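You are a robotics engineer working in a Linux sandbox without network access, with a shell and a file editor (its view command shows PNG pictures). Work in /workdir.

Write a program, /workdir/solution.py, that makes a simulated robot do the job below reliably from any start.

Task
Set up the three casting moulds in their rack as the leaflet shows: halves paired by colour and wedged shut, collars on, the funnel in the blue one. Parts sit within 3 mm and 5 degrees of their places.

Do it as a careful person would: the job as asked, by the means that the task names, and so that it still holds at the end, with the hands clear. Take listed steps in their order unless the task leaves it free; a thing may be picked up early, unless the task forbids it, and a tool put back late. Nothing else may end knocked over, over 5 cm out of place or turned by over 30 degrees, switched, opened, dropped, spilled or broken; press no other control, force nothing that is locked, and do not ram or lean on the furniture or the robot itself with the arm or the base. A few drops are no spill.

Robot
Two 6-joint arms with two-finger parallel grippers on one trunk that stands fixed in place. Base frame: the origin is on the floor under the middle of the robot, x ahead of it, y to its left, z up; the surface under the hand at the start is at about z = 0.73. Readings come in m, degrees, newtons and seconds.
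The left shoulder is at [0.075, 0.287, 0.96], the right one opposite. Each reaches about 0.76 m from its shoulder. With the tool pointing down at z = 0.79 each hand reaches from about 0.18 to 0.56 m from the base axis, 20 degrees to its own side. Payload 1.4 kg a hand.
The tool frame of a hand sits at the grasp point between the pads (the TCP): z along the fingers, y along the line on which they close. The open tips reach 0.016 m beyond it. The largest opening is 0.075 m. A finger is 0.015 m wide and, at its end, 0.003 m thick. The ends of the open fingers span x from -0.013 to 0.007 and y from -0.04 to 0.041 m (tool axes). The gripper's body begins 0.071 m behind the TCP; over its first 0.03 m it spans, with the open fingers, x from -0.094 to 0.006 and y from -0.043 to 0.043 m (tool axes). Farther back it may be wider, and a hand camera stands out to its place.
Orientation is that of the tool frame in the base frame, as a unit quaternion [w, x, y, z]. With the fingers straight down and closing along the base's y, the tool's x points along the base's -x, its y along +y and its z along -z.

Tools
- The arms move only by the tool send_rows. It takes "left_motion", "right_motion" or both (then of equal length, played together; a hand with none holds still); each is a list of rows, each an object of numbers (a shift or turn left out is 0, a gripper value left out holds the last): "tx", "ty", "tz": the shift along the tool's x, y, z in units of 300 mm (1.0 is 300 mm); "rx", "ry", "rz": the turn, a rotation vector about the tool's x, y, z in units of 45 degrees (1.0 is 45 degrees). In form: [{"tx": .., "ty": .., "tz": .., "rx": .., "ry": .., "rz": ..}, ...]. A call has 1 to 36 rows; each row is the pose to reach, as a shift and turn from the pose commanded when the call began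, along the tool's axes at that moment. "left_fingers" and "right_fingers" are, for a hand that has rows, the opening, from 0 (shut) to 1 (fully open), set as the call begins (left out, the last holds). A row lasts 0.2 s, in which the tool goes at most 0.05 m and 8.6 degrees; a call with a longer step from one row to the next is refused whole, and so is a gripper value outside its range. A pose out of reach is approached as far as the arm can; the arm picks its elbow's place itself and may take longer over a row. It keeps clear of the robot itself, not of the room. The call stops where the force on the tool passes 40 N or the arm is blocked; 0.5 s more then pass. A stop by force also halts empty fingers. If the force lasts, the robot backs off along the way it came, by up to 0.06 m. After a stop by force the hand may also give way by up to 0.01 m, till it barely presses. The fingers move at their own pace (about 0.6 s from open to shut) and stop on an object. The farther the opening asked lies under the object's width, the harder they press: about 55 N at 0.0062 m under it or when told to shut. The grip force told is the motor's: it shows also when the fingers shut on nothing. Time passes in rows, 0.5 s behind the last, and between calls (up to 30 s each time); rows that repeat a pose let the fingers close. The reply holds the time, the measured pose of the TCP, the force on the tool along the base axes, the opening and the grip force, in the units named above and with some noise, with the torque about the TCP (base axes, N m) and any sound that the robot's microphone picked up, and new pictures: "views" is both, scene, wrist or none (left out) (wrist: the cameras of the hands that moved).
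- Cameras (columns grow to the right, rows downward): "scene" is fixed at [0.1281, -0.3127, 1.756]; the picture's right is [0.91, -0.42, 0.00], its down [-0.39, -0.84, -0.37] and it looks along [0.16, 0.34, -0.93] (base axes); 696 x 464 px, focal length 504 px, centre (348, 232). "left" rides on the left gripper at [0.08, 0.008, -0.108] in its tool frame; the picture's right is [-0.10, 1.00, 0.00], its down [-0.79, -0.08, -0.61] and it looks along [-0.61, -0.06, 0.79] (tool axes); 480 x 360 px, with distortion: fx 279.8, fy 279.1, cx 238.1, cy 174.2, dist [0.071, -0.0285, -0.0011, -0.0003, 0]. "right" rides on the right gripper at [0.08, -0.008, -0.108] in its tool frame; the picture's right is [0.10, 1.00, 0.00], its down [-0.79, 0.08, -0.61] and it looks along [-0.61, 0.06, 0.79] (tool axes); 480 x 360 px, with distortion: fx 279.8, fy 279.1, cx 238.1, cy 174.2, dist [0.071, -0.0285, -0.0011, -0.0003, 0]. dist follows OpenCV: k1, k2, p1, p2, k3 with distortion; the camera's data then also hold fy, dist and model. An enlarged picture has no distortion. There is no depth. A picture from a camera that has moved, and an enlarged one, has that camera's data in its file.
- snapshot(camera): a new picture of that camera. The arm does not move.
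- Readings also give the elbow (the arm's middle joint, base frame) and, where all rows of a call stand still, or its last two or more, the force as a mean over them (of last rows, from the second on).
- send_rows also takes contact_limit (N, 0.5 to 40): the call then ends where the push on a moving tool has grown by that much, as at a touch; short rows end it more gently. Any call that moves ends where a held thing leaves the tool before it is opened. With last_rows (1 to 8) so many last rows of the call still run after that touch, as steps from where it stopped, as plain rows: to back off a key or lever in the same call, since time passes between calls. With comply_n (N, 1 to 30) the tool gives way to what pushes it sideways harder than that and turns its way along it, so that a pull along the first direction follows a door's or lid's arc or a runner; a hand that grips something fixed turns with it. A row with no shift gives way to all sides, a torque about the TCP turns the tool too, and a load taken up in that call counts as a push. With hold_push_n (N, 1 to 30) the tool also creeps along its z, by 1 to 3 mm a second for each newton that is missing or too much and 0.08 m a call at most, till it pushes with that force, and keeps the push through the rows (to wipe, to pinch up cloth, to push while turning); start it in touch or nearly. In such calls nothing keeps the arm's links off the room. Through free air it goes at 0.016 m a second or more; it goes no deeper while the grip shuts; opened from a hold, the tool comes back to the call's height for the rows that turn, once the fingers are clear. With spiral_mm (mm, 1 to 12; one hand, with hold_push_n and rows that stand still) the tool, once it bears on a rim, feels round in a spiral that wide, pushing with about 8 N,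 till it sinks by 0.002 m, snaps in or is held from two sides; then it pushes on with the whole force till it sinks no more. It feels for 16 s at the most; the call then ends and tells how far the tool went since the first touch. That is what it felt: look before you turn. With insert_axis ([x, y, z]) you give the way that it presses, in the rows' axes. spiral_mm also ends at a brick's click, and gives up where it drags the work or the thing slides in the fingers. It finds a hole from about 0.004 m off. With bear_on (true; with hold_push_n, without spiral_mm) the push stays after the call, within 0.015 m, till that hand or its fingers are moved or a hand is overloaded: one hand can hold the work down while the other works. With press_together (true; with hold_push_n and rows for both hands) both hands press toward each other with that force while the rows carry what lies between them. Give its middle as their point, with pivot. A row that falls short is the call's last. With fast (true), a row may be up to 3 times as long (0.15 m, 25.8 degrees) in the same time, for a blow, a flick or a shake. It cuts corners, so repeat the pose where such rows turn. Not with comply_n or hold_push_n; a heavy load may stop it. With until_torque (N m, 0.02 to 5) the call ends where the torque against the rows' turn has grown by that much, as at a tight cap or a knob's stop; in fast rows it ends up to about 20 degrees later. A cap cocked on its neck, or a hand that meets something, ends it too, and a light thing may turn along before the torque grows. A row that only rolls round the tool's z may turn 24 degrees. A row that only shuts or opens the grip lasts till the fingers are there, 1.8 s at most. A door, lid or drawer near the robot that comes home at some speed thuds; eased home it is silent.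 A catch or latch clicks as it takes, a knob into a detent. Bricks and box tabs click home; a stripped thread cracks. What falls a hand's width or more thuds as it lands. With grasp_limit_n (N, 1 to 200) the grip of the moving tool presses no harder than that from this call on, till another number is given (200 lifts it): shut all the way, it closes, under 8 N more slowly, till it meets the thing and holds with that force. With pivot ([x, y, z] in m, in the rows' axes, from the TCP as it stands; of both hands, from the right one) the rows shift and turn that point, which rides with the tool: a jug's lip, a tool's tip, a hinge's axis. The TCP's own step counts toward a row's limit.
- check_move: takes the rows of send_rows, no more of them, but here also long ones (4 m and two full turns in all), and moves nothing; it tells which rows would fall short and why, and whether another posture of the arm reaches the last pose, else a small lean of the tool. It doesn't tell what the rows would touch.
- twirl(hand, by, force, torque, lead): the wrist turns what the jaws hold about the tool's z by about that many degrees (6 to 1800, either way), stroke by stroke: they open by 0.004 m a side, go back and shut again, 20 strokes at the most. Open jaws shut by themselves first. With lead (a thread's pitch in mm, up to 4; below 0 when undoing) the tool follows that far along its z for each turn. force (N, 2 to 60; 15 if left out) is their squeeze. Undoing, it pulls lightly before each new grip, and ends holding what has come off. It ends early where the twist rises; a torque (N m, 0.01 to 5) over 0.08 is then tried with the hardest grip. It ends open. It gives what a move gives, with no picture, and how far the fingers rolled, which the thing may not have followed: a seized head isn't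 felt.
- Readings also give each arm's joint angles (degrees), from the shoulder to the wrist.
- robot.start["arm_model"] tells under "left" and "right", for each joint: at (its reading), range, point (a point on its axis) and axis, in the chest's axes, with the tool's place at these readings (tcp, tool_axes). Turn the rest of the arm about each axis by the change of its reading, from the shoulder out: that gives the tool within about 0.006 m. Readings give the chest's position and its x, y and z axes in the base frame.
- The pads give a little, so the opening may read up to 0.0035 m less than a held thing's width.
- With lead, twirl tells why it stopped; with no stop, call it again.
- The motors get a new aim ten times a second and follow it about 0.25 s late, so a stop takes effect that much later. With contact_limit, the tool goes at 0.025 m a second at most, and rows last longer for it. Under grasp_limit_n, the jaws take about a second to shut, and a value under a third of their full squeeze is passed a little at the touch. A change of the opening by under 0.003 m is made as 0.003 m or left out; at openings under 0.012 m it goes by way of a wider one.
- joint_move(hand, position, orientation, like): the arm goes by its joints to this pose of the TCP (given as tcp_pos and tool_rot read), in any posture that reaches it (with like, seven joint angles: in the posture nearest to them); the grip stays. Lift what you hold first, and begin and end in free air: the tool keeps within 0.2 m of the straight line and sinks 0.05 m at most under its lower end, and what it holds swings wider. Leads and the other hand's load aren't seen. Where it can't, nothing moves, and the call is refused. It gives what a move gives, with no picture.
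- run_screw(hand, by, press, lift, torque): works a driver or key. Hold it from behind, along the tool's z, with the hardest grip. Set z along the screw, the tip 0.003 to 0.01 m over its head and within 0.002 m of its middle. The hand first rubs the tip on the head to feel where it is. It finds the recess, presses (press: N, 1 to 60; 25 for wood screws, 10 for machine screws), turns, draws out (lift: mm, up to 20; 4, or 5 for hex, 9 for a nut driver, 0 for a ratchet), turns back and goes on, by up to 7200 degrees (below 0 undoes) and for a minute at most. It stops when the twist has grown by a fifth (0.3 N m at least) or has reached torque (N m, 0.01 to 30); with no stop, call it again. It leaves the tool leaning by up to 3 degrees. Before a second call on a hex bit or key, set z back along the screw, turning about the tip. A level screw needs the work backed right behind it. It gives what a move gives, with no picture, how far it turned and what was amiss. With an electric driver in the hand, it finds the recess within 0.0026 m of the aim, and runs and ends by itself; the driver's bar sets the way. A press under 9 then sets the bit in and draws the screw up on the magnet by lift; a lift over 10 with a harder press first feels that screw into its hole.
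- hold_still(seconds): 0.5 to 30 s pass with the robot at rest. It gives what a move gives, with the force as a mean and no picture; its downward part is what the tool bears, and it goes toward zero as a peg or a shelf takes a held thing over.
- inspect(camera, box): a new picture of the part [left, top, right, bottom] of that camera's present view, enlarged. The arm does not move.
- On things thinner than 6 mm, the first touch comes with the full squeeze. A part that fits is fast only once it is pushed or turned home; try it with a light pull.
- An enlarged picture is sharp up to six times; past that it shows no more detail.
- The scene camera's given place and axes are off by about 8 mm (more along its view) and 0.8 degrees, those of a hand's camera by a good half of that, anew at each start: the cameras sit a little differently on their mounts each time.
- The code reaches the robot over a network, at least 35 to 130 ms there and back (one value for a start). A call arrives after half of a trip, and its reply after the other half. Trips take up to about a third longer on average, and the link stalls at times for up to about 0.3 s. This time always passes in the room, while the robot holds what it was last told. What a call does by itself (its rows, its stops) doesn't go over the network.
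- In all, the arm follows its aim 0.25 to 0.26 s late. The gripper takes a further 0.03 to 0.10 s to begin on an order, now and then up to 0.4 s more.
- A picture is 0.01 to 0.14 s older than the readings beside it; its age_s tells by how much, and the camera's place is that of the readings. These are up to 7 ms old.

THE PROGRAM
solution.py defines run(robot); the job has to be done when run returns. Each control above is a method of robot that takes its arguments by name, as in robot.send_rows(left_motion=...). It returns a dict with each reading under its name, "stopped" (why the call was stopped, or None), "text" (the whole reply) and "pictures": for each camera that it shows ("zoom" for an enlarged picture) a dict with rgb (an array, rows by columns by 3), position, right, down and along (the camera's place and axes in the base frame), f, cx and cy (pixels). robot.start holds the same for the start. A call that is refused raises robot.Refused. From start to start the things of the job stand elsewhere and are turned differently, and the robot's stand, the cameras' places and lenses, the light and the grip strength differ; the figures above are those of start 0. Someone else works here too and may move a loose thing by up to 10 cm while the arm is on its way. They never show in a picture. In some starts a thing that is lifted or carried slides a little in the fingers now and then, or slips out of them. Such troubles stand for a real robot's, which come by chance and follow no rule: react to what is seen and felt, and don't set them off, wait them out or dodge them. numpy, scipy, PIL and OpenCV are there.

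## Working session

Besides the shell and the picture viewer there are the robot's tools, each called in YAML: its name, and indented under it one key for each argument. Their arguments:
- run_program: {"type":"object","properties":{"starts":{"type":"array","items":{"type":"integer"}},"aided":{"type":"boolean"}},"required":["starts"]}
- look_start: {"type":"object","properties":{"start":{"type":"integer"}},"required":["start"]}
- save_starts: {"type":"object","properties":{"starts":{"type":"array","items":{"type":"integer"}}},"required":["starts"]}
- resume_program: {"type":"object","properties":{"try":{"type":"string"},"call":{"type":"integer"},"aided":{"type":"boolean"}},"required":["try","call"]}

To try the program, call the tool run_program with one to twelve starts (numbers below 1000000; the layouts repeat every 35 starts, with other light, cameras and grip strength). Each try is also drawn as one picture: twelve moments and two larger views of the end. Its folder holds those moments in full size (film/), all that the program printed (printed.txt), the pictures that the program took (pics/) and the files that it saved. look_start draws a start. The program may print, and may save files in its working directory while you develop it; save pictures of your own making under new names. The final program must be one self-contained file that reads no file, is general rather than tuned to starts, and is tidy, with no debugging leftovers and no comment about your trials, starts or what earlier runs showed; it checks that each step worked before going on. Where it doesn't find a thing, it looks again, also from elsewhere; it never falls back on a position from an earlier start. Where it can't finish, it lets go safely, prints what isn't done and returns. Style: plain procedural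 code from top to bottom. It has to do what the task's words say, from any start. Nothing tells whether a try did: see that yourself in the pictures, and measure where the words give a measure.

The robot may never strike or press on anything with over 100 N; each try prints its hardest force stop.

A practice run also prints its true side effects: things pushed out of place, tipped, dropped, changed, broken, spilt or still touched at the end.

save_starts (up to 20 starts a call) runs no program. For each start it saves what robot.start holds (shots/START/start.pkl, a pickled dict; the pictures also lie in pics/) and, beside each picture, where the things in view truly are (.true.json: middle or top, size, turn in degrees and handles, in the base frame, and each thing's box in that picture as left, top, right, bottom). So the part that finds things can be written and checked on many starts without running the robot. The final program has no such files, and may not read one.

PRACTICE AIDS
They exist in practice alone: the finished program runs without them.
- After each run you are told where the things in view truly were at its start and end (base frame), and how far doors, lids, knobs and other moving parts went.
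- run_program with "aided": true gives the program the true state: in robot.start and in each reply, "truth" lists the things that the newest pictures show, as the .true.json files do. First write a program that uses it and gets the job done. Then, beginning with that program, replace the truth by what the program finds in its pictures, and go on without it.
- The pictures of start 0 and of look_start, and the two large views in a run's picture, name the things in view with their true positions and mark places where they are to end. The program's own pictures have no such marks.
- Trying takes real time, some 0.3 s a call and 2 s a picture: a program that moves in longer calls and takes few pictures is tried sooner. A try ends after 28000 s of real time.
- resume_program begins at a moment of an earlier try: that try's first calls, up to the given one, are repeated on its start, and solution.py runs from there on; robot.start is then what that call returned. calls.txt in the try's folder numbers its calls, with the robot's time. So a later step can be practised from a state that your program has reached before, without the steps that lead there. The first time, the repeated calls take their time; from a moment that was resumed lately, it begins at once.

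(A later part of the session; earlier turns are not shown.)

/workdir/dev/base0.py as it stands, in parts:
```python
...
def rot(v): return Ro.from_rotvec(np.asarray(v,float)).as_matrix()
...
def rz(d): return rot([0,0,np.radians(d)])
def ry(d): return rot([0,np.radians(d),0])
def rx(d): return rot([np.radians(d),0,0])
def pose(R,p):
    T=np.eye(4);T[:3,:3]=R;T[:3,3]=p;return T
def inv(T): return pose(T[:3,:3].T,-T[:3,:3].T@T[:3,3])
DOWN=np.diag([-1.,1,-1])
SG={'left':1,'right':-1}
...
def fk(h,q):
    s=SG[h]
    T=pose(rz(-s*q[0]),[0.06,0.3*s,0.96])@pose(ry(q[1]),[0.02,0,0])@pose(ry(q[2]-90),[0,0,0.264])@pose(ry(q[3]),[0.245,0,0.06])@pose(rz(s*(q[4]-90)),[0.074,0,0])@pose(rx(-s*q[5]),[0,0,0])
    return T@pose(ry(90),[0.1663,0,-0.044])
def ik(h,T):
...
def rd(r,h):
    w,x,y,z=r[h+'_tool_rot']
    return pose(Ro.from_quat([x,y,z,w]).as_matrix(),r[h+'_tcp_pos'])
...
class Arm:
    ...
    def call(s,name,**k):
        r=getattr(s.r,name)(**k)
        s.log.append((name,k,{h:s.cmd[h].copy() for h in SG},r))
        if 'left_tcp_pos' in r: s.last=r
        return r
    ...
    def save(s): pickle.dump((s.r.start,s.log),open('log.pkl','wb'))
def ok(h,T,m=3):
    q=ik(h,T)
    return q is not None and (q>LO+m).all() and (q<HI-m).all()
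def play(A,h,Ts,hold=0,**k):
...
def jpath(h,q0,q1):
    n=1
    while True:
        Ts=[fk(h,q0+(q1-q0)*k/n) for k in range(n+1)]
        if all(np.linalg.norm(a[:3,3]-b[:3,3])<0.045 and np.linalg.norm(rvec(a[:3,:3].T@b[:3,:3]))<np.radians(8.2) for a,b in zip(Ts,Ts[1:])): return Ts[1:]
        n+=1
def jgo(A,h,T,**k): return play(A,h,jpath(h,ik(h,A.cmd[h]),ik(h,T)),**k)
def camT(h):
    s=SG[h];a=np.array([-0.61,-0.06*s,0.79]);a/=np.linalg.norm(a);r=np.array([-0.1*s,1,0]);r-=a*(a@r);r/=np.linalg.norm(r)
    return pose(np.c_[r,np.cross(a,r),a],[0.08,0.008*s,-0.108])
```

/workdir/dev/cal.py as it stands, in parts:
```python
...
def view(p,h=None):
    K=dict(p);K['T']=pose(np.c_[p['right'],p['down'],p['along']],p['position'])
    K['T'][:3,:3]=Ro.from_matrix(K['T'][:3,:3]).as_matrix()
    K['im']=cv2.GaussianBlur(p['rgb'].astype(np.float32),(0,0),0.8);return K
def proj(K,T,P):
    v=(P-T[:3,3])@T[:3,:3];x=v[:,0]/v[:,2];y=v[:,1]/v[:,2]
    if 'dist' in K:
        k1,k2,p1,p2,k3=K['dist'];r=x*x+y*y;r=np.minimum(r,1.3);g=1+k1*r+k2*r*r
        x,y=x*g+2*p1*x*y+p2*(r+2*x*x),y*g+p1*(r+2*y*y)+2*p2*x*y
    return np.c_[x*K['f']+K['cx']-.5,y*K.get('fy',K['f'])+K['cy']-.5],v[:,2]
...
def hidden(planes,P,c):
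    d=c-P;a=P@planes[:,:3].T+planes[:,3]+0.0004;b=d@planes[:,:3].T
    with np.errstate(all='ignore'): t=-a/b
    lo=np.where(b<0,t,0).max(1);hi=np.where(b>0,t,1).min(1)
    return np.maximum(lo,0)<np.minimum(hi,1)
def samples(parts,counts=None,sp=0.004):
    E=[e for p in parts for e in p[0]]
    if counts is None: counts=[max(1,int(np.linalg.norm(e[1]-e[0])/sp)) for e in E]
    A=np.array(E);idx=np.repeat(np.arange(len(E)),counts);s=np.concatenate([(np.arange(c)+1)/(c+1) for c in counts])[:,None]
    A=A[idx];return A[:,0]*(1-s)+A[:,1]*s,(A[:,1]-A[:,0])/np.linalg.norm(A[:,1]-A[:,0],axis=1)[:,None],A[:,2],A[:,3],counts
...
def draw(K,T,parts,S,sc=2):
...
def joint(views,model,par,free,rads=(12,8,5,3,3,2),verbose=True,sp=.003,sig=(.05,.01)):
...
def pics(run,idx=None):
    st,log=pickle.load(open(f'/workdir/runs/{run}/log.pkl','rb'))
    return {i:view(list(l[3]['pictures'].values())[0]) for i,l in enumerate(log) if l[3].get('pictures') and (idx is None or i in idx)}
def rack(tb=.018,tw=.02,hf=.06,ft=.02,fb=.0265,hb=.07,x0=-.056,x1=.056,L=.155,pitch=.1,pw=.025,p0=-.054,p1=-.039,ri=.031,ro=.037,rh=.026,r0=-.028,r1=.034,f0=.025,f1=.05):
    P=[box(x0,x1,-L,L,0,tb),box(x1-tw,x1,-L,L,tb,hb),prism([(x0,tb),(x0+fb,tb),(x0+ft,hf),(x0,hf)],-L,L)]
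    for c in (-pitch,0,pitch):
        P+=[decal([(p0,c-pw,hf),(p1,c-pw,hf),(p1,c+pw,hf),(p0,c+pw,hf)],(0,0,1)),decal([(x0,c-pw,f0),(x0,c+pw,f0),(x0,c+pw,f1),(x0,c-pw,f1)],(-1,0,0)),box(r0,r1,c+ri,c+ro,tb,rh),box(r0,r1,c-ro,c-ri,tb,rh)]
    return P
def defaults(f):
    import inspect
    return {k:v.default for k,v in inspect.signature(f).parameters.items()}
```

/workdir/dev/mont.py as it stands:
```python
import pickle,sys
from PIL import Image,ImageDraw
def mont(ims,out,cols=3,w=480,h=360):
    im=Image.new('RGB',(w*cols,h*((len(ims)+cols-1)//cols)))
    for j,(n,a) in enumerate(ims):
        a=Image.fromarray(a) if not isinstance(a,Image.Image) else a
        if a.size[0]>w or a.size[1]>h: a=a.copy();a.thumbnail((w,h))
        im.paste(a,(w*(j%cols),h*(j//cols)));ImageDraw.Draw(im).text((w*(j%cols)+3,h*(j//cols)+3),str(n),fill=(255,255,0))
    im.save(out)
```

run_program:
  starts: [10,6,17,4,18,25]
  aided: true

```text
start 10: the program ran to its end; ended at 9 s after 15 calls; force stops 0; side effects: none; picture: runs/008_start10/film.png
truly, at the start (base frame, m): blue-striped mould half middle [0.562, 0.422, 0.759], turned -73.0 degrees; blue-striped mould half middle [0.335, -0.245, 0.784], turned 155.0 degrees; wooden wedge middle [0.206, 0.155, 0.777], turned -90.0 degrees; pouring collar middle [0.267, 0.466, 0.755], turned 118.0 degrees; green-striped mould half middle [0.255, 0.238, 0.784], turned -139.0 degrees; green-striped mould half middle [0.324, -0.123, 0.784], turned -151.0 degrees; wooden wedge middle [0.206, 0.08, 0.777], turned -90.0 degrees; pouring collar middle [0.255, 0.3, 0.755], turned -90.0 degrees; yellow-striped mould half middle [0.465, 0.191, 0.784], turned 70.0 degrees; yellow-striped mould half middle [0.454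, -0.182, 0.784], turned -158.0 degrees; wooden wedge middle [0.206, 0.005, 0.777], turned -90.0 degrees; pouring collar middle [0.237, -0.137, 0.755], turned 167.0 degrees; slip funnel middle [0.339, -0.32, 0.772], turned 77.0 degrees; casting rack middle [0.369, 0.08, 0.777], turned -90.0 degrees; casting mould board middle [0.325, 0.08, 0.748], turned -90.0 degrees; casting mould leaflet middle [0.604, 0.081, 0.863], turned -90.0 degrees
truly, at the end (base frame, m): blue-striped mould half middle [0.562, 0.422, 0.759], turned -73.0 degrees; blue-striped mould half middle [0.335, -0.245, 0.784], turned 155.0 degrees; wooden wedge middle [0.206, 0.155, 0.777], turned -90.0 degrees; pouring collar middle [0.267, 0.466, 0.755], turned 118.0 degrees; green-striped mould half middle [0.255, 0.238, 0.784], turned -139.0 degrees; green-striped mould half middle [0.324, -0.123, 0.784], turned -151.0 degrees; wooden wedge middle [0.206, 0.08, 0.777], turned -90.0 degrees; yellow-striped mould half middle [0.465, 0.191, 0.784], turned 70.0 degrees; yellow-striped mould half middle [0.454, -0.182, 0.784], turned -158.0 degrees; wooden wedge middle [0.206, 0.005, 0.777], turned -90.0 degrees; pouring collar middle [0.237, -0.137, 0.755], turned 167.0 degrees; slip funnel middle [0.339, -0.32, 0.772], turned 77.0 degrees

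start 6: the program ran to its end; ended at 10 s after 15 calls; force stops 0; side effects: none; picture: runs/008_start6/film.png
truly, at the start (base frame, m): blue-striped mould half middle [0.444, 0.388, 0.784], turned 177.0 degrees; blue-striped mould half middle [0.371, -0.314, 0.784], turned -87.0 degrees; wooden wedge middle [0.206, 0.105, 0.777], turned -90.0 degrees; pouring collar middle [0.338, 0.335, 0.755], turned -19.0 degrees; green-striped mould half middle [0.253, 0.398, 0.784], turned -33.0 degrees; green-striped mould half middle [0.362, -0.214, 0.784], turned 78.0 degrees; wooden wedge middle [0.232, 0.039, 0.777], turned -113.0 degrees; pouring collar middle [0.28, 0.259, 0.755], turned -62.0 degrees; yellow-striped mould half middle [0.368, 0.266, 0.784], turned -139.0 degrees; yellow-striped mould half middle [0.471, -0.005, 0.784], turned 105.0 degrees; wooden wedge middle [0.231, -0.127, 0.746], turned -1.0 degrees; pouring collar middle [0.3, -0.25, 0.755], turned -79.0 degrees; slip funnel middle [0.25, -0.335, 0.773], turned -90.0 degrees; casting rack middle [0.369, 0.03, 0.777], turned -90.0 degrees; casting mould board middle [0.325, 0.03, 0.748], turned -90.0 degrees; casting mould leaflet middle [0.651, 0.101, 0.863], turned -79.0 degrees
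truly, at the end (base frame, m): blue-striped mould half middle [0.444, 0.388, 0.784], turned 177.0 degrees; blue-striped mould half middle [0.371, -0.314, 0.784], turned -87.0 degrees; wooden wedge middle [0.206, 0.105, 0.777], turned -90.0 degrees; pouring collar middle [0.338, 0.335, 0.755], turned -19.0 degrees; green-striped mould half middle [0.253, 0.398, 0.784], turned -33.0 degrees; green-striped mould half middle [0.362, -0.214, 0.784], turned 78.0 degrees; wooden wedge middle [0.232, 0.039, 0.777], turned -113.0 degrees; pouring collar middle [0.28, 0.259, 0.755], turned -62.0 degrees; yellow-striped mould half middle [0.368, 0.266, 0.784], turned -139.0 degrees; yellow-striped mould half middle [0.471, -0.005, 0.784], turned 105.0 degrees; wooden wedge middle [0.231, -0.127, 0.746], turned -1.0 degrees; pouring collar middle [0.3, -0.25, 0.755], turned -79.0 degrees; slip funnel middle [0.25, -0.335, 0.773], turned -90.0 degrees

start 17: the program ran to its end; ended at 10 s after 18 calls; force stops 0; side effects: none; picture: runs/008_start17/film.png
truly, at the start (base frame, m): blue-striped mould half middle [0.471, 0.275, 0.784], turned 126.0 degrees; blue-striped mould half middle [0.339, -0.096, 0.784], turned 0.0 degrees; wooden wedge middle [0.206, 0.255, 0.777], turned -90.0 degrees; pouring collar middle [0.353, 0.567, 0.755], turned -148.0 degrees; green-striped mould half middle [0.427, 0.453, 0.784], turned -100.0 degrees; green-striped mould half middle [0.467, 0.091, 0.784], turned -73.0 degrees; wooden wedge middle [0.248, 0.236, 0.746], turned -1.0 degrees; pouring collar middle [0.276, 0.431, 0.755], turned -42.0 degrees; yellow-striped mould half middle [0.258, 0.303, 0.784], turned -174.0 degrees; yellow-striped mould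 half middle [0.388, -0.164, 0.784], turned -164.0 degrees; wooden wedge middle [0.206, 0.105, 0.777], turned -90.0 degrees; pouring collar middle [0.341, -0.019, 0.755], turned 11.0 degrees; slip funnel middle [0.29, -0.208, 0.772], turned 174.0 degrees; casting rack middle [0.369, 0.18, 0.777], turned -90.0 degrees; casting mould board middle [0.325, 0.18, 0.748], turned -90.0 degrees; casting mould leaflet middle [0.643, 0.088, 0.863], turned -90.0 degrees
truly, at the end (base frame, m): blue-striped mould half middle [0.471, 0.275, 0.784], turned 126.0 degrees; blue-striped mould half middle [0.339, -0.096, 0.784], turned 0.0 degrees; wooden wedge middle [0.206, 0.255, 0.777], turned -90.0 degrees; pouring collar middle [0.353, 0.567, 0.755], turned -148.0 degrees; green-striped mould half middle [0.427, 0.453, 0.784], turned -100.0 degrees; green-striped mould half middle [0.467, 0.091, 0.784], turned -73.0 degrees; wooden wedge middle [0.248, 0.236, 0.746], turned -1.0 degrees; yellow-striped mould half middle [0.258, 0.303, 0.784], turned -174.0 degrees; yellow-striped mould half middle [0.388, -0.164, 0.784], turned -164.0 degrees; wooden wedge middle [0.206, 0.105, 0.777], turned -90.0 degrees; pouring collar middle [0.341, -0.019, 0.755], turned 11.0 degrees; slip funnel middle [0.29, -0.208, 0.772], turned 174.0 degrees; casting rack middle [0.369, 0.18, 0.777], turned -90.0 degrees; casting mould board middle [0.325, 0.18, 0.748], turned -90.0 degrees

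start 4: the program ran to its end; ended at 11 s after 15 calls; force stops 0; side effects: none; picture: runs/008_start4/film.png
truly, at the start (base frame, m): blue-striped mould half middle [0.498, 0.536, 0.784], turned 83.0 degrees; blue-striped mould half middle [0.367, 0.12, 0.784], turned -53.0 degrees; wooden wedge middle [0.306, 0.355, 0.777], turned -90.0 degrees; pouring collar middle [0.394, 0.662, 0.755], turned -92.0 degrees; green-striped mould half middle [0.355, 0.448, 0.784], turned 154.0 degrees; green-striped mould half middle [0.438, 0.056, 0.784], turned -87.0 degrees; wooden wedge middle [0.306, 0.28, 0.777], turned -90.0 degrees; pouring collar middle [0.401, 0.583, 0.755], turned -167.0 degrees; yellow-striped mould half middle [0.484, 0.658, 0.784], turned 147.0 degrees; yellow-striped mould half middle [0.57, 0.102, 0.784], turned 65.0 degrees; wooden wedge middle [0.306, 0.205, 0.777], turned -90.0 degrees; pouring collar middle [0.355, 0.04, 0.755], turned -90.0 degrees; slip funnel middle [0.408, -0.101, 0.76], turned -127.0 degrees; casting mould board middle [0.425, 0.28, 0.748], turned -90.0 degrees; casting rack middle [0.469, 0.28, 0.777], turned -90.0 degrees
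truly, at the end (base frame, m): blue-striped mould half middle [0.498, 0.536, 0.784], turned 83.0 degrees; blue-striped mould half middle [0.367, 0.12, 0.784], turned -53.0 degrees; wooden wedge middle [0.306, 0.355, 0.777], turned -90.0 degrees; pouring collar middle [0.394, 0.662, 0.755], turned -92.0 degrees; green-striped mould half middle [0.355, 0.448, 0.784], turned 154.0 degrees; green-striped mould half middle [0.438, 0.056, 0.784], turned -87.0 degrees; wooden wedge middle [0.306, 0.28, 0.777], turned -90.0 degrees; pouring collar middle [0.401, 0.583, 0.755], turned -167.0 degrees; yellow-striped mould half middle [0.484, 0.658, 0.784], turned 147.0 degrees; yellow-striped mould half middle [0.57, 0.102, 0.784], turned 65.0 degrees; wooden wedge middle [0.306, 0.205, 0.777], turned -90.0 degrees; pouring collar middle [0.355, 0.04, 0.755], turned -90.0 degrees; slip funnel middle [0.408, -0.101, 0.76], turned -127.0 degrees

start 18: the program ran to its end; ended at 9 s after 16 calls; force stops 0; side effects: none; picture: runs/008_start18/film.png
truly, at the start (base frame, m): blue-striped mould half middle [0.463, 0.034, 0.784], turned 33.0 degrees; blue-striped mould half middle [0.275, -0.342, 0.784], turned 60.0 degrees; wooden wedge middle [0.522, 0.08, 0.746], turned 35.0 degrees; pouring collar middle [0.751, 0.274, 0.755], turned -32.0 degrees; green-striped mould half middle [0.798, 0.174, 0.784], turned -74.0 degrees; green-striped mould half middle [0.421, -0.427, 0.745], turned -150.0 degrees; wooden wedge middle [0.414, 0.052, 0.777], turned -135.0 degrees; pouring collar middle [0.634, 0.157, 0.755], turned -21.0 degrees; yellow-striped mould half middle [0.712, 0.07, 0.784], turned 86.0 degrees; yellow-striped mould half middle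 [0.546, -0.18, 0.784], turned 43.0 degrees; wooden wedge middle [0.361, -0.001, 0.777], turned -135.0 degrees; pouring collar middle [0.327, -0.12, 0.755], turned -116.0 degrees; slip funnel middle [0.245, -0.262, 0.772], turned 159.0 degrees; casting rack middle [0.53, -0.063, 0.777], turned -135.0 degrees; casting mould board middle [0.499, -0.032, 0.748], turned -135.0 degrees
truly, at the end (base frame, m): blue-striped mould half middle [0.463, 0.034, 0.784], turned 33.0 degrees; blue-striped mould half middle [0.275, -0.342, 0.784], turned 60.0 degrees; wooden wedge middle [0.522, 0.08, 0.746], turned 35.0 degrees; pouring collar middle [0.751, 0.274, 0.755], turned -32.0 degrees; green-striped mould half middle [0.798, 0.174, 0.784], turned -74.0 degrees; green-striped mould half middle [0.421, -0.427, 0.745], turned -150.0 degrees; wooden wedge middle [0.414, 0.052, 0.777], turned -135.0 degrees; pouring collar middle [0.634, 0.157, 0.755], turned -21.0 degrees; yellow-striped mould half middle [0.712, 0.07, 0.784], turned 86.0 degrees; yellow-striped mould half middle [0.546, -0.18, 0.784], turned 43.0 degrees; wooden wedge middle [0.361, -0.001, 0.777], turned -135.0 degrees; pouring collar middle [0.327, -0.12, 0.755], turned -116.0 degrees; slip funnel middle [0.245, -0.262, 0.772], turned 159.0 degrees

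start 25: the program ran to its end; ended at 10 s after 15 calls; force stops 0; side effects: none; picture: runs/008_start25/film.png
truly, at the start (base frame, m): blue-striped mould half middle [0.435, 0.402, 0.784], turned 11.0 degrees; blue-striped mould half middle [0.387, -0.217, 0.784], turned -164.0 degrees; wooden wedge middle [0.267, 0.208, 0.746], turned 99.0 degrees; pouring collar middle [0.251, 0.437, 0.755], turned 15.0 degrees; green-striped mould half middle [0.477, 0.226, 0.784], turned 91.0 degrees; green-striped mould half middle [0.332, -0.146, 0.784], turned 48.0 degrees; wooden wedge middle [0.206, 0.08, 0.777], turned -90.0 degrees; pouring collar middle [0.255, 0.3, 0.755], turned -90.0 degrees; yellow-striped mould half middle [0.404, 0.293, 0.784], turned -177.0 degrees; yellow-striped mould half middle [0.446, -0.143, 0.784], turned -19.0 degrees; wooden wedge middle [0.242, 0.016, 0.746], turned 0.0 degrees; pouring collar middle [0.264, -0.222, 0.755], turned 87.0 degrees; slip funnel middle [0.35, -0.299, 0.772], turned -89.0 degrees; casting rack middle [0.369, 0.08, 0.777], turned -90.0 degrees; casting mould board middle [0.325, 0.08, 0.748], turned -90.0 degrees; casting mould leaflet middle [0.641, 0.157, 0.863], turned -82.0 degrees
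truly, at the end (base frame, m): blue-striped mould half middle [0.435, 0.402, 0.784], turned 11.0 degrees; blue-striped mould half middle [0.387, -0.217, 0.784], turned -164.0 degrees; wooden wedge middle [0.267, 0.208, 0.746], turned 99.0 degrees; green-striped mould half middle [0.477, 0.226, 0.784], turned 91.0 degrees; green-striped mould half middle [0.332, -0.146, 0.784], turned 48.0 degrees; yellow-striped mould half middle [0.404, 0.293, 0.784], turned -177.0 degrees; yellow-striped mould half middle [0.446, -0.143, 0.784], turned -19.0 degrees; wooden wedge middle [0.242, 0.016, 0.746], turned 0.0 degrees; slip funnel middle [0.35, -0.299, 0.772], turned -89.0 degrees
```

```bash
cd /workdir; ls runs; cat runs/*/printed.txt | grep PROB | tail -3
```

```text
002_start1
004_start8
005_start0
006_start0
007_start0
008_start10
008_start17
008_start18
008_start25
008_start4
008_start6
PROBLEM None ["right hand out of reach, approached as far as the arm can: row 1 (row 1: the arm would meet the robot's body; short by 0.012 m and 8.0 degrees)"]
PROBLEM None ['right hand out of reach, approached as far as the arm can: row 1 (row 1: the arm would meet the other arm; short by 0.011 m and 5.0 degrees)']
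PROBLEM None ["right hand out of reach, approached as far as the arm can: row 2 (row 2: the arm would meet the robot's body; short by 0.005 m and 9.0 degrees)"]
```

```bash
cd /workdir; python3 -c "
exec(open('dev/cal.py').read())
V=[pics('008_start10',[0,1]),pics('008_start6',[1]),pics('008_start18',[0])]
ims=[]
for v in V:
  for i,K in v.items(): ims.append((i,K['rgb']))
mont(ims,'tmp/a.png',2,696,464)
"
```

```text
(no output)
```

View /workdir/tmp/a.png

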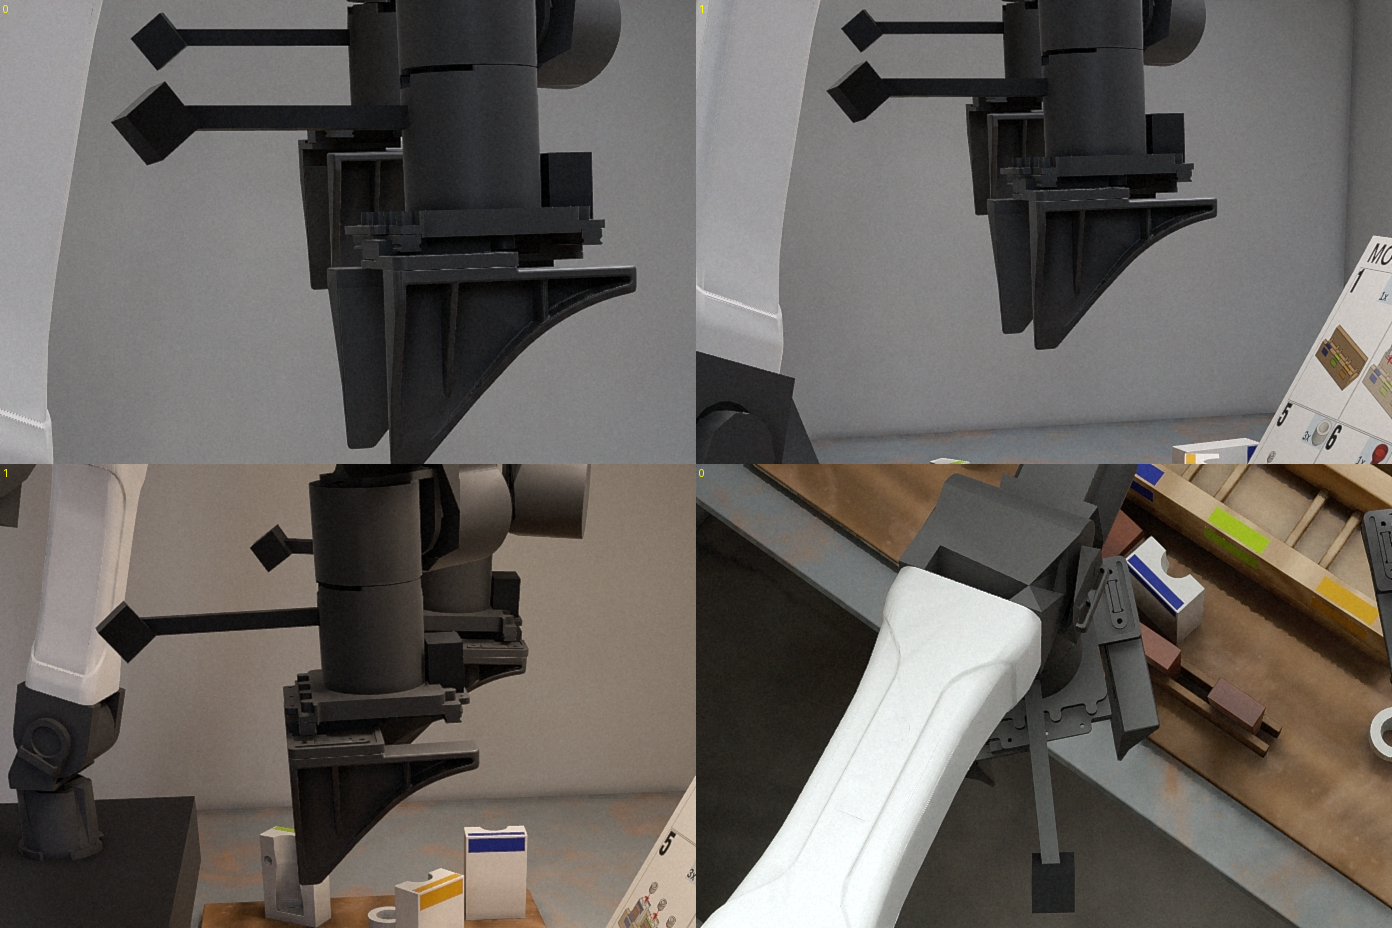

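```bash
cd /workdir; cat > tmp/g3.py <<'E'
exec(open('dev/cal.py').read())
def ray(K,u,v):
    if 'dist' in K:
        x,y=cv2.undistortPoints(np.array([[[u,v]]],float),np.array([[K['f'],0,K['cx']],[0,K['fy'],K['cy']],[0,0,1]]),K['dist'])[0,0]
    else: x,y=(u-K['cx'])/K['f'],(v-K['cy'])/K['f']
    return np.array([x,y,1])
def hit(K,T,u,v,ax,val):
    d=T[:3,:3]@ray(K,u,v);return T[:3,3]+d*(val-T[ax,3])/d[ax]
if __name__=='__main__':
  st,log=pickle.load(open('runs/008_start10/log.pkl','rb'))
  K=view(log[1][3]['pictures']['zoom']);T=inv(rd(st,'right'))@K['T']
  o=hit(K,T,1035-696,348,1,-.04)-[.007,-.04,.016]
  for n,u,v,y in [('tip',1035,348,-.04),('tip2',1055,348,-.04),('c1',1090,298,-.042),('c2',1130,255,-.045),('c3',1170,228,-.05),('end',1216,215,-.05),('endtop',1216,199,-.05),('root',1031,202,-.06),('plate',1192,170,-.04),('motorL',1045,100,0),('motorR',1144,100,0),('motortop',1144,50,0),('cam',858,92,-.008),('camL',827,92,-.008),('camB',858,122,-.008),('box',1184,113,-.02),('j5',1205,10,0)]: print(n,hit(K,T,u-696,v,1,y)-o)
  d=pickle.load(open('shots/0/start.pkl','rb'));K=view(d['pictures']['scene'])
  for u,v in [(101,129),(211,91),(367,464),(178,310),(205,464)]: print(hit(K,K['T'],u,v,2,.893))
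  d=pickle.load(open('shots/2/start.pkl','rb'));K=view(d['pictures']['scene'])
  for u,v in [(360,886-464),(452,834-464),(168,662-464)]: print(hit(K,K['T'],u,v,2,.893))
  ims=[]
  for s in (0,3):
    d=pickle.load(open(f'shots/{s}/start.pkl','rb'))
    for h in SG: ims.append((h,cv2.resize((255*(d['pictures'][h]['rgb']/255)**.5).astype(np.uint8),None,fx=2,fy=2,interpolation=cv2.INTER_CUBIC)))
  mont(ims,'tmp/a.png',2,960,720)
E
python3 tmp/g3.py
```

```text
tip [ 0.007 -0.04   0.016]
tip2 [-0.0043 -0.04    0.0166]
c1 [-0.0242 -0.042  -0.0102]
c2 [-0.0466 -0.045  -0.033 ]
c3 [-0.0681 -0.05   -0.0473]
end [-0.095  -0.05   -0.0536]
endtop [-0.0949 -0.05   -0.0622]
root [ 0.0116 -0.06   -0.0631]
plate [-0.0845 -0.04   -0.0777]
motorL [-0.0124  0.     -0.1155]
motorR [-0.0701  0.     -0.1156]
motortop [-0.0704  0.     -0.1426]
cam [ 0.0903 -0.008  -0.119 ]
camL [ 0.1062 -0.008  -0.1189]
camB [ 0.0913 -0.008  -0.1038]
box [-0.0871 -0.02   -0.1082]
j5 [-0.1069  0.     -0.1647]
[-0.0824  0.4104  0.893 ]
[0.1484 0.4049 0.893 ]
[ 0.1359 -0.3661  0.893 ]
[-0.056  -0.0084  0.893 ]
[-0.093  -0.2596  0.893 ]
[-0.0597 -0.4209  0.893 ]
[ 0.1744 -0.4518  0.893 ]
[-0.0819  0.3876  0.893 ]
```

View /workdir/tmp/a.png

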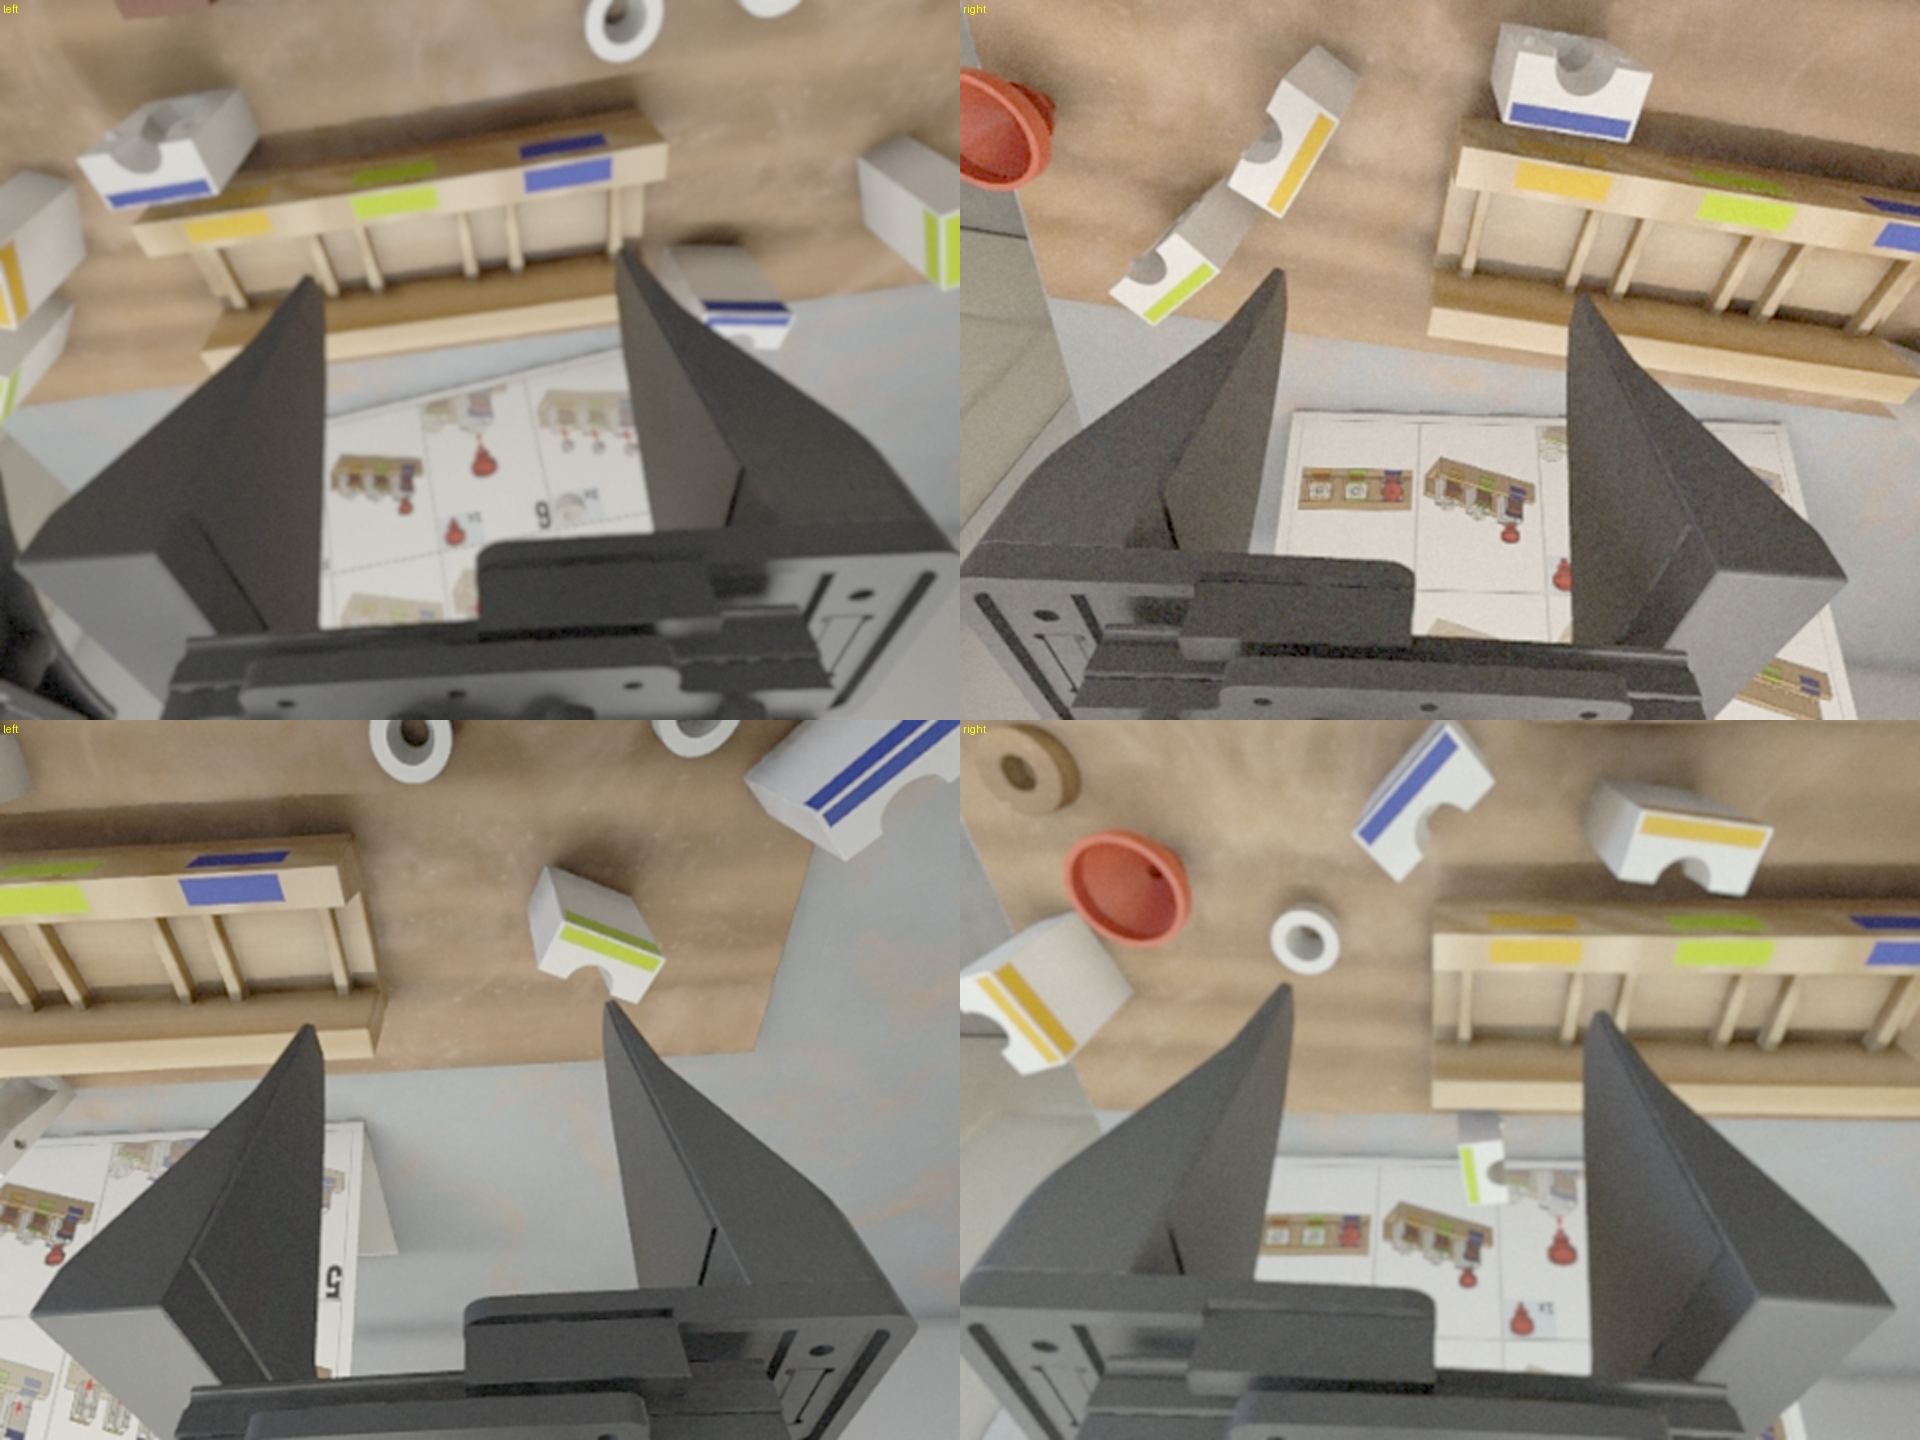

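```bash
cd /workdir; cat >> dev/cal.py <<'E'
def coarse(K,T,parts,S,rad=70,sig=2.5):
    P,t,n1,n2,_=S;c=T[:3,3];v=c-P
    vis=np.maximum((n1*v).sum(1),(n2*v).sum(1))>0
    for p in parts:
        if p[1] is not None: vis&=~hidden(p[1],P,c)
    P=P[vis];t=t[vis];uv,z=proj(K,T,P);d=proj(K,T,P+t*1e-4)[0]-uv;d/=np.linalg.norm(d,axis=1)[:,None];n=np.c_[-d[:,1],d[:,0]]
    k=np.random.RandomState(0).permutation(len(P))[:500];uv=uv[k];n=n[k]
    im=cv2.GaussianBlur(np.log(K['im']+15),(0,0),sig);gx=cv2.Sobel(im,-1,1,0);gy=cv2.Sobel(im,-1,0,1);H,W=im.shape[:2]
    best=(-1,0,0)
    for a in range(-rad,rad+1,2):
        b=np.arange(-rad,rad+1,2);x=np.round(uv[:,0]+a).astype(int)[None]+0*b[:,None];y=np.round(uv[:,1][None]+b[:,None]).astype(int)
        o=(x>=0)&(x<W)&(y>=0)&(y<H);x=x*o;y=y*o
        s=(np.minimum(np.linalg.norm(gx[y,x]*n[:,:1]+gy[y,x]*n[:,1:],axis=2),.5)*o).sum(1)
        if s.max()>best[0]: best=(s.max(),a,b[s.argmax()])
    uv0=uv.mean(0);r0=np.r_[(uv0-[K['cx'],K['cy']])/K['f'],1];r1=r0+[best[1]/K['f'],best[2]/K['f'],0]
    w=np.cross(r1,r0)/np.linalg.norm(r0)/np.linalg.norm(r1)
    return pose(T[:3,:3]@rot(w),T[:3,3])
def tagged(run):
    st,log=pickle.load(open(f'/workdir/runs/{run}/log.pkl','rb'))
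    return [(l[3]['tag'],view(l[3]['pictures']['zoom'])) for l in log if isinstance(l[3].get('tag'),dict)]
RUNS=['008_start%d'%s for s in (10,6,17,4,18,25)]
E
cat > tmp/g4.py <<'E'
exec(open('dev/cal.py').read())
views=[];parts=rack();S=samples(parts)
for run in RUNS:
    for t,K in tagged(run):
        if t['name']=='casting rack':
            B=pose(rz(t['yaw']+90),[*t['centre'][:2],.742]);views.append((K,coarse(K,inv(B)@K['T'],parts,S)))
par=defaults(rack)
par,Ts=joint(views,rack,par,[],rads=(10,6),sp=.004,sig=(.014,.008))
views=[(K,T) for (K,_),T in zip(views,Ts)]
par,Ts=joint(views,rack,par,[f for f in par if f not in('L',)],rads=(8,6,4,3,3,2,2),sp=.004,sig=(.014,.008))
pickle.dump((par,Ts),open('tmp/rack.pkl','wb'))
parts=rack(**par);S=samples(parts,sp=.005)
ims=[(i,draw(K,T,parts,S,1)) for i,((K,_),T) in enumerate(zip(views,Ts))]
mont([ims[i] for i in (1,4,8,10,13,16)],'tmp/a.png',2,696,464)
E
python3 tmp/g4.py
```

```text
{} n 983 med 1.3771526947618322
{'tb': 18.07, 'tw': 19.81, 'hf': 61.43, 'ft': 20.2, 'fb': 26.67, 'hb': 70.71, 'x0': -56.33, 'x1': 56.0, 'pitch': 102.48, 'pw': 26.55, 'p0': -54.42, 'p1': -39.34, 'ri': 30.45, 'ro': 38.84, 'rh': 24.47, 'r0': -28.0, 'r1': 35.17, 'f0': 23.92, 'f1': 50.01} n 662 med 0.24364969992005547Traceback (most recent call last):
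  File "/workdir/tmp/g4.py", line 14, in <module>
    mont([ims[i] for i in (1,4,8,10,13,16)],'tmp/a.png',2,696,464)
          ~~~^^^
IndexError: list index out of range
```

View /workdir/tmp/a.png

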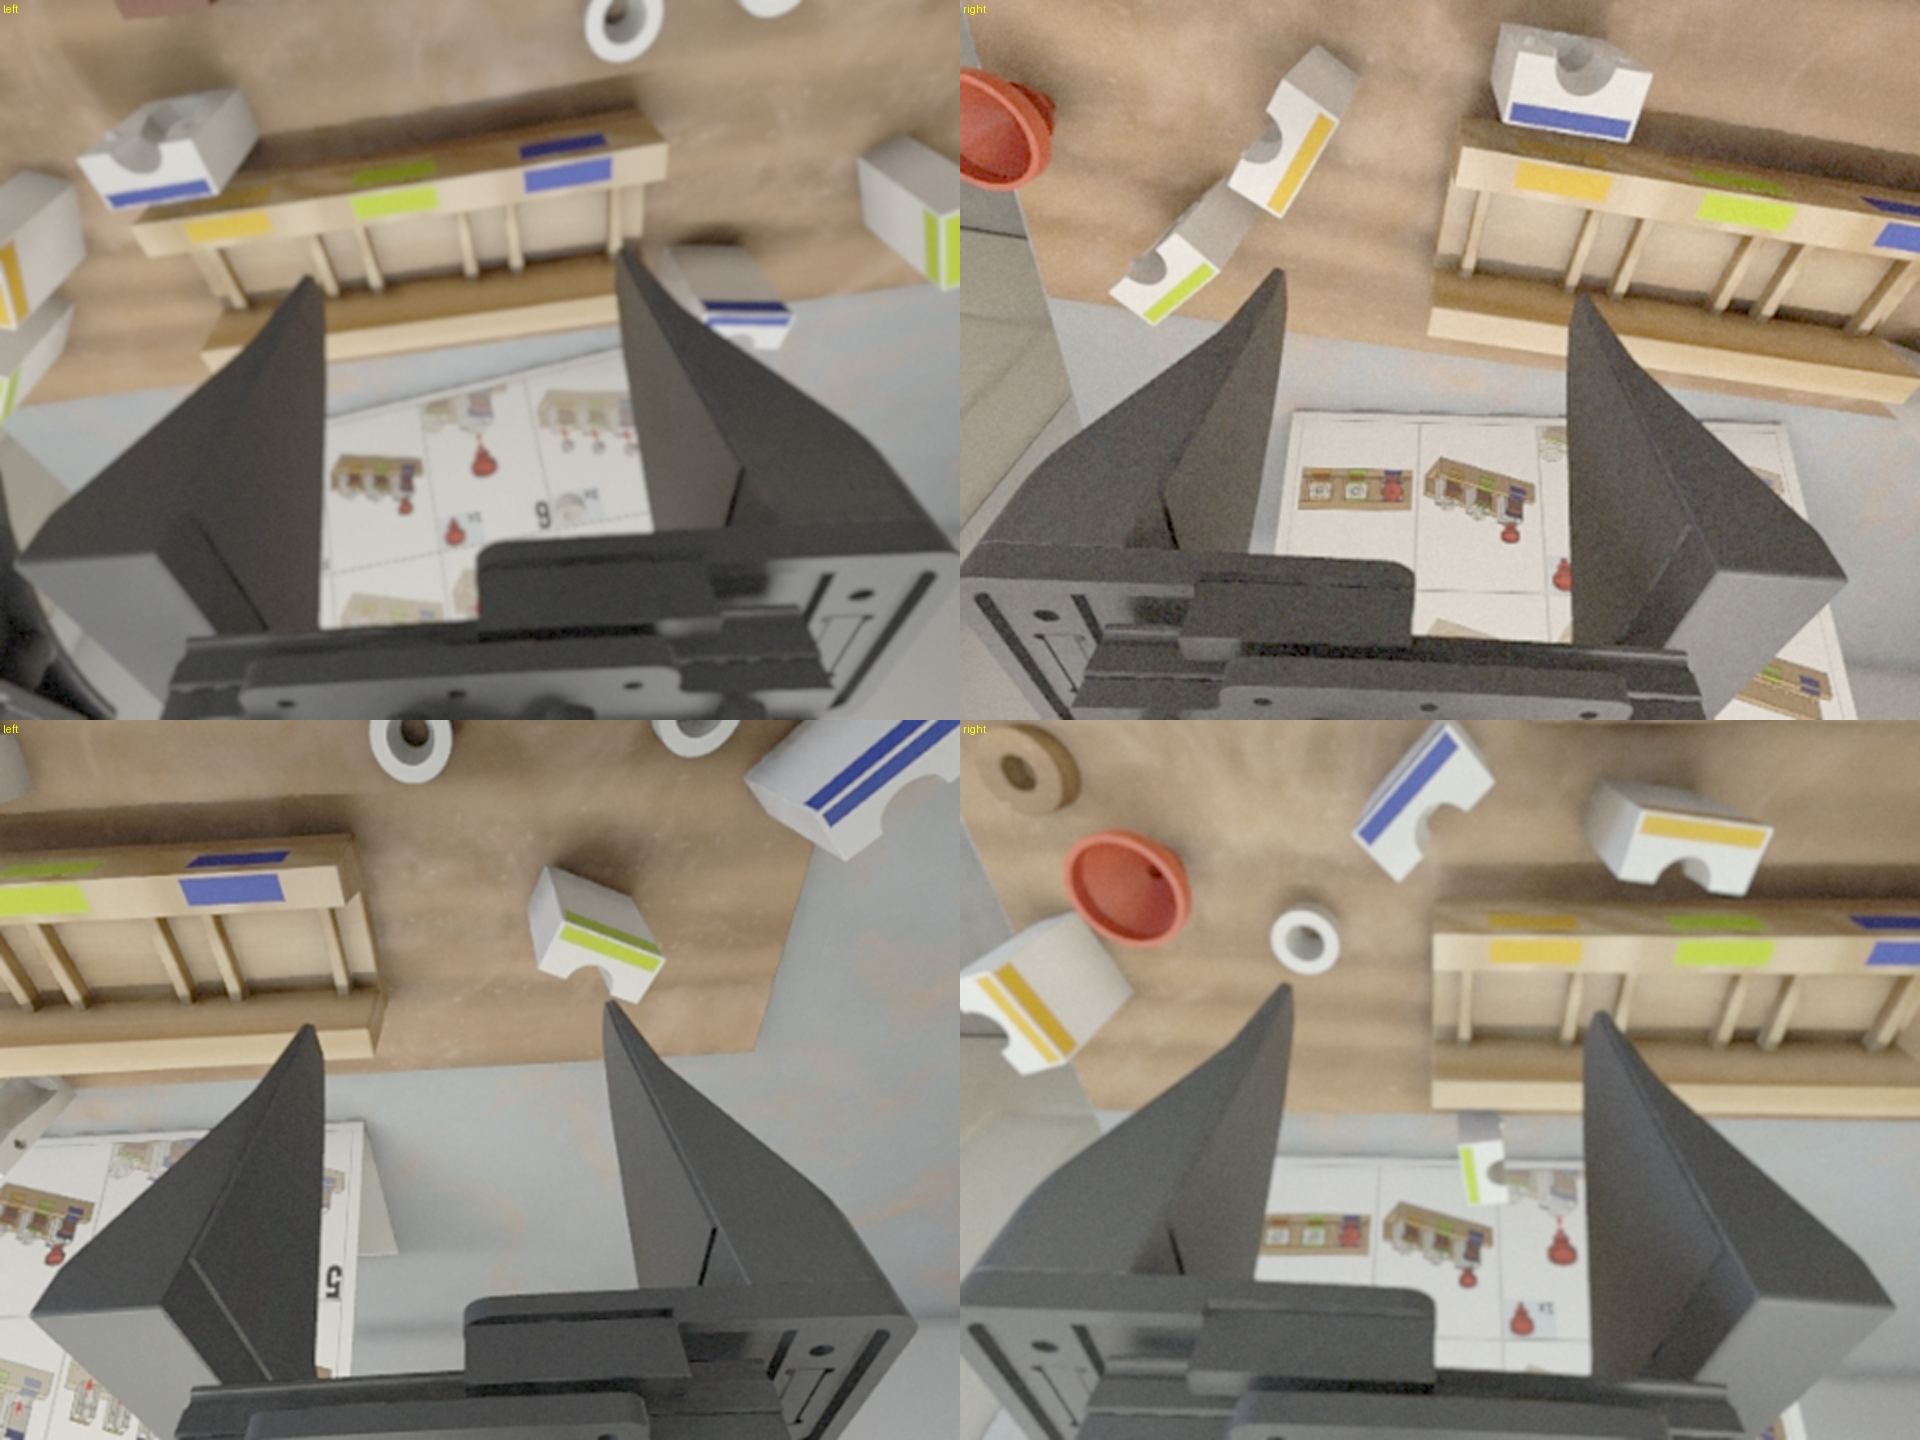

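```bash
cd /workdir; cat > dev/e4.py <<'E'
def zoomat(A,p,tg,size,tag):
    v=np.array(tg)-p['position'];z=v@p['along']
    u=p['cx']+p['f']*(v@p['right'])/z;w=p['cy']+p['f']*(v@p['down'])/z;s=max(39,p['f']*size/z/2)
    if not(0<u<696 and 0<w<464):return
    r=A.call('inspect',camera='scene',box=[int(max(0,u-s*1.5)),int(max(0,w-s)),int(min(696,u+s*1.5)),int(min(464,w+s))])
    r['tag']=tag
def run(robot):
    A=Arm(robot);p=robot.start['pictures']['scene']
    t=[t for t in robot.start['truth'] if t['name']=='casting rack'][0]
    B=pose(rz(t['yaw']+90),[*t['centre'][:2],.742])
    park=np.array([-50.,-20,100,80,90,0])
    for h in SG: jgo(A,h,fk(h,park))
    r=A.call('snapshot',camera='scene')
    zoomat(A,p,t['centre'],.3,t)
    for s in (-1,1): zoomat(A,p,np.array(t['centre'])+rz(t['yaw'])@[s*.1,0,0],.13,t)
    zoomat(A,p,(B@[-.163,0,.02,1])[:3],.22,dict(t,name='holder'))
    rs=np.random.RandomState(1)
    for h in SG:
        jgo(A,h,fk(h,np.array([25.,-15,105,80,90,25])),hold=2,views='wrist')
        n=0
        for k in range(3000):
            R=rz(rs.uniform(-130,130))@ry(rs.uniform(-25,35))@rx(rs.uniform(-20,20))@DOWN
            C=camT(h);d=R@C[:3,:3]@np.array([0,-.3,1]);d/=np.linalg.norm(d)
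            T=pose(R,(B@[-.03,rs.uniform(-.08,.08),.04,1])[:3]-d*rs.uniform(.22,.36)-R@C[:3,3])
            if not ok(h,T,4) or d[2]>-.7: continue
            Ts=jpath(h,ik(h,A.cmd[h]),ik(h,T))
            def safe(T):
                P=np.array([[0,0,.016,1],[.1,0,-.11,1],[-.095,.05,-.055,1],[-.095,-.05,-.055,1],[-.09,0,-.18,1]])@T.T
                Q=P@inv(B).T
                return (P[:,2]>.88).all() and ((P[:,0]>.2)|(P[:,2]>.96)).all() and ((Q[:,0]<.14)|(P[:,2]>1.03)).all() and (np.hypot(P[:,0]+.05,P[:,1])>.1).all()
            if not all(safe(x) for x in Ts): continue
            r=play(A,h,Ts,hold=2,views='wrist');n+=1
            if 'out of reach' in r['text'] or n==16: break
        jgo(A,h,fk(h,np.array([0.,-15,105,80,90,0])));jgo(A,h,fk(h,park))
    A.save()
E
cat dev/base0.py dev/e4.py > solution.py
```

```text
(no output)
```

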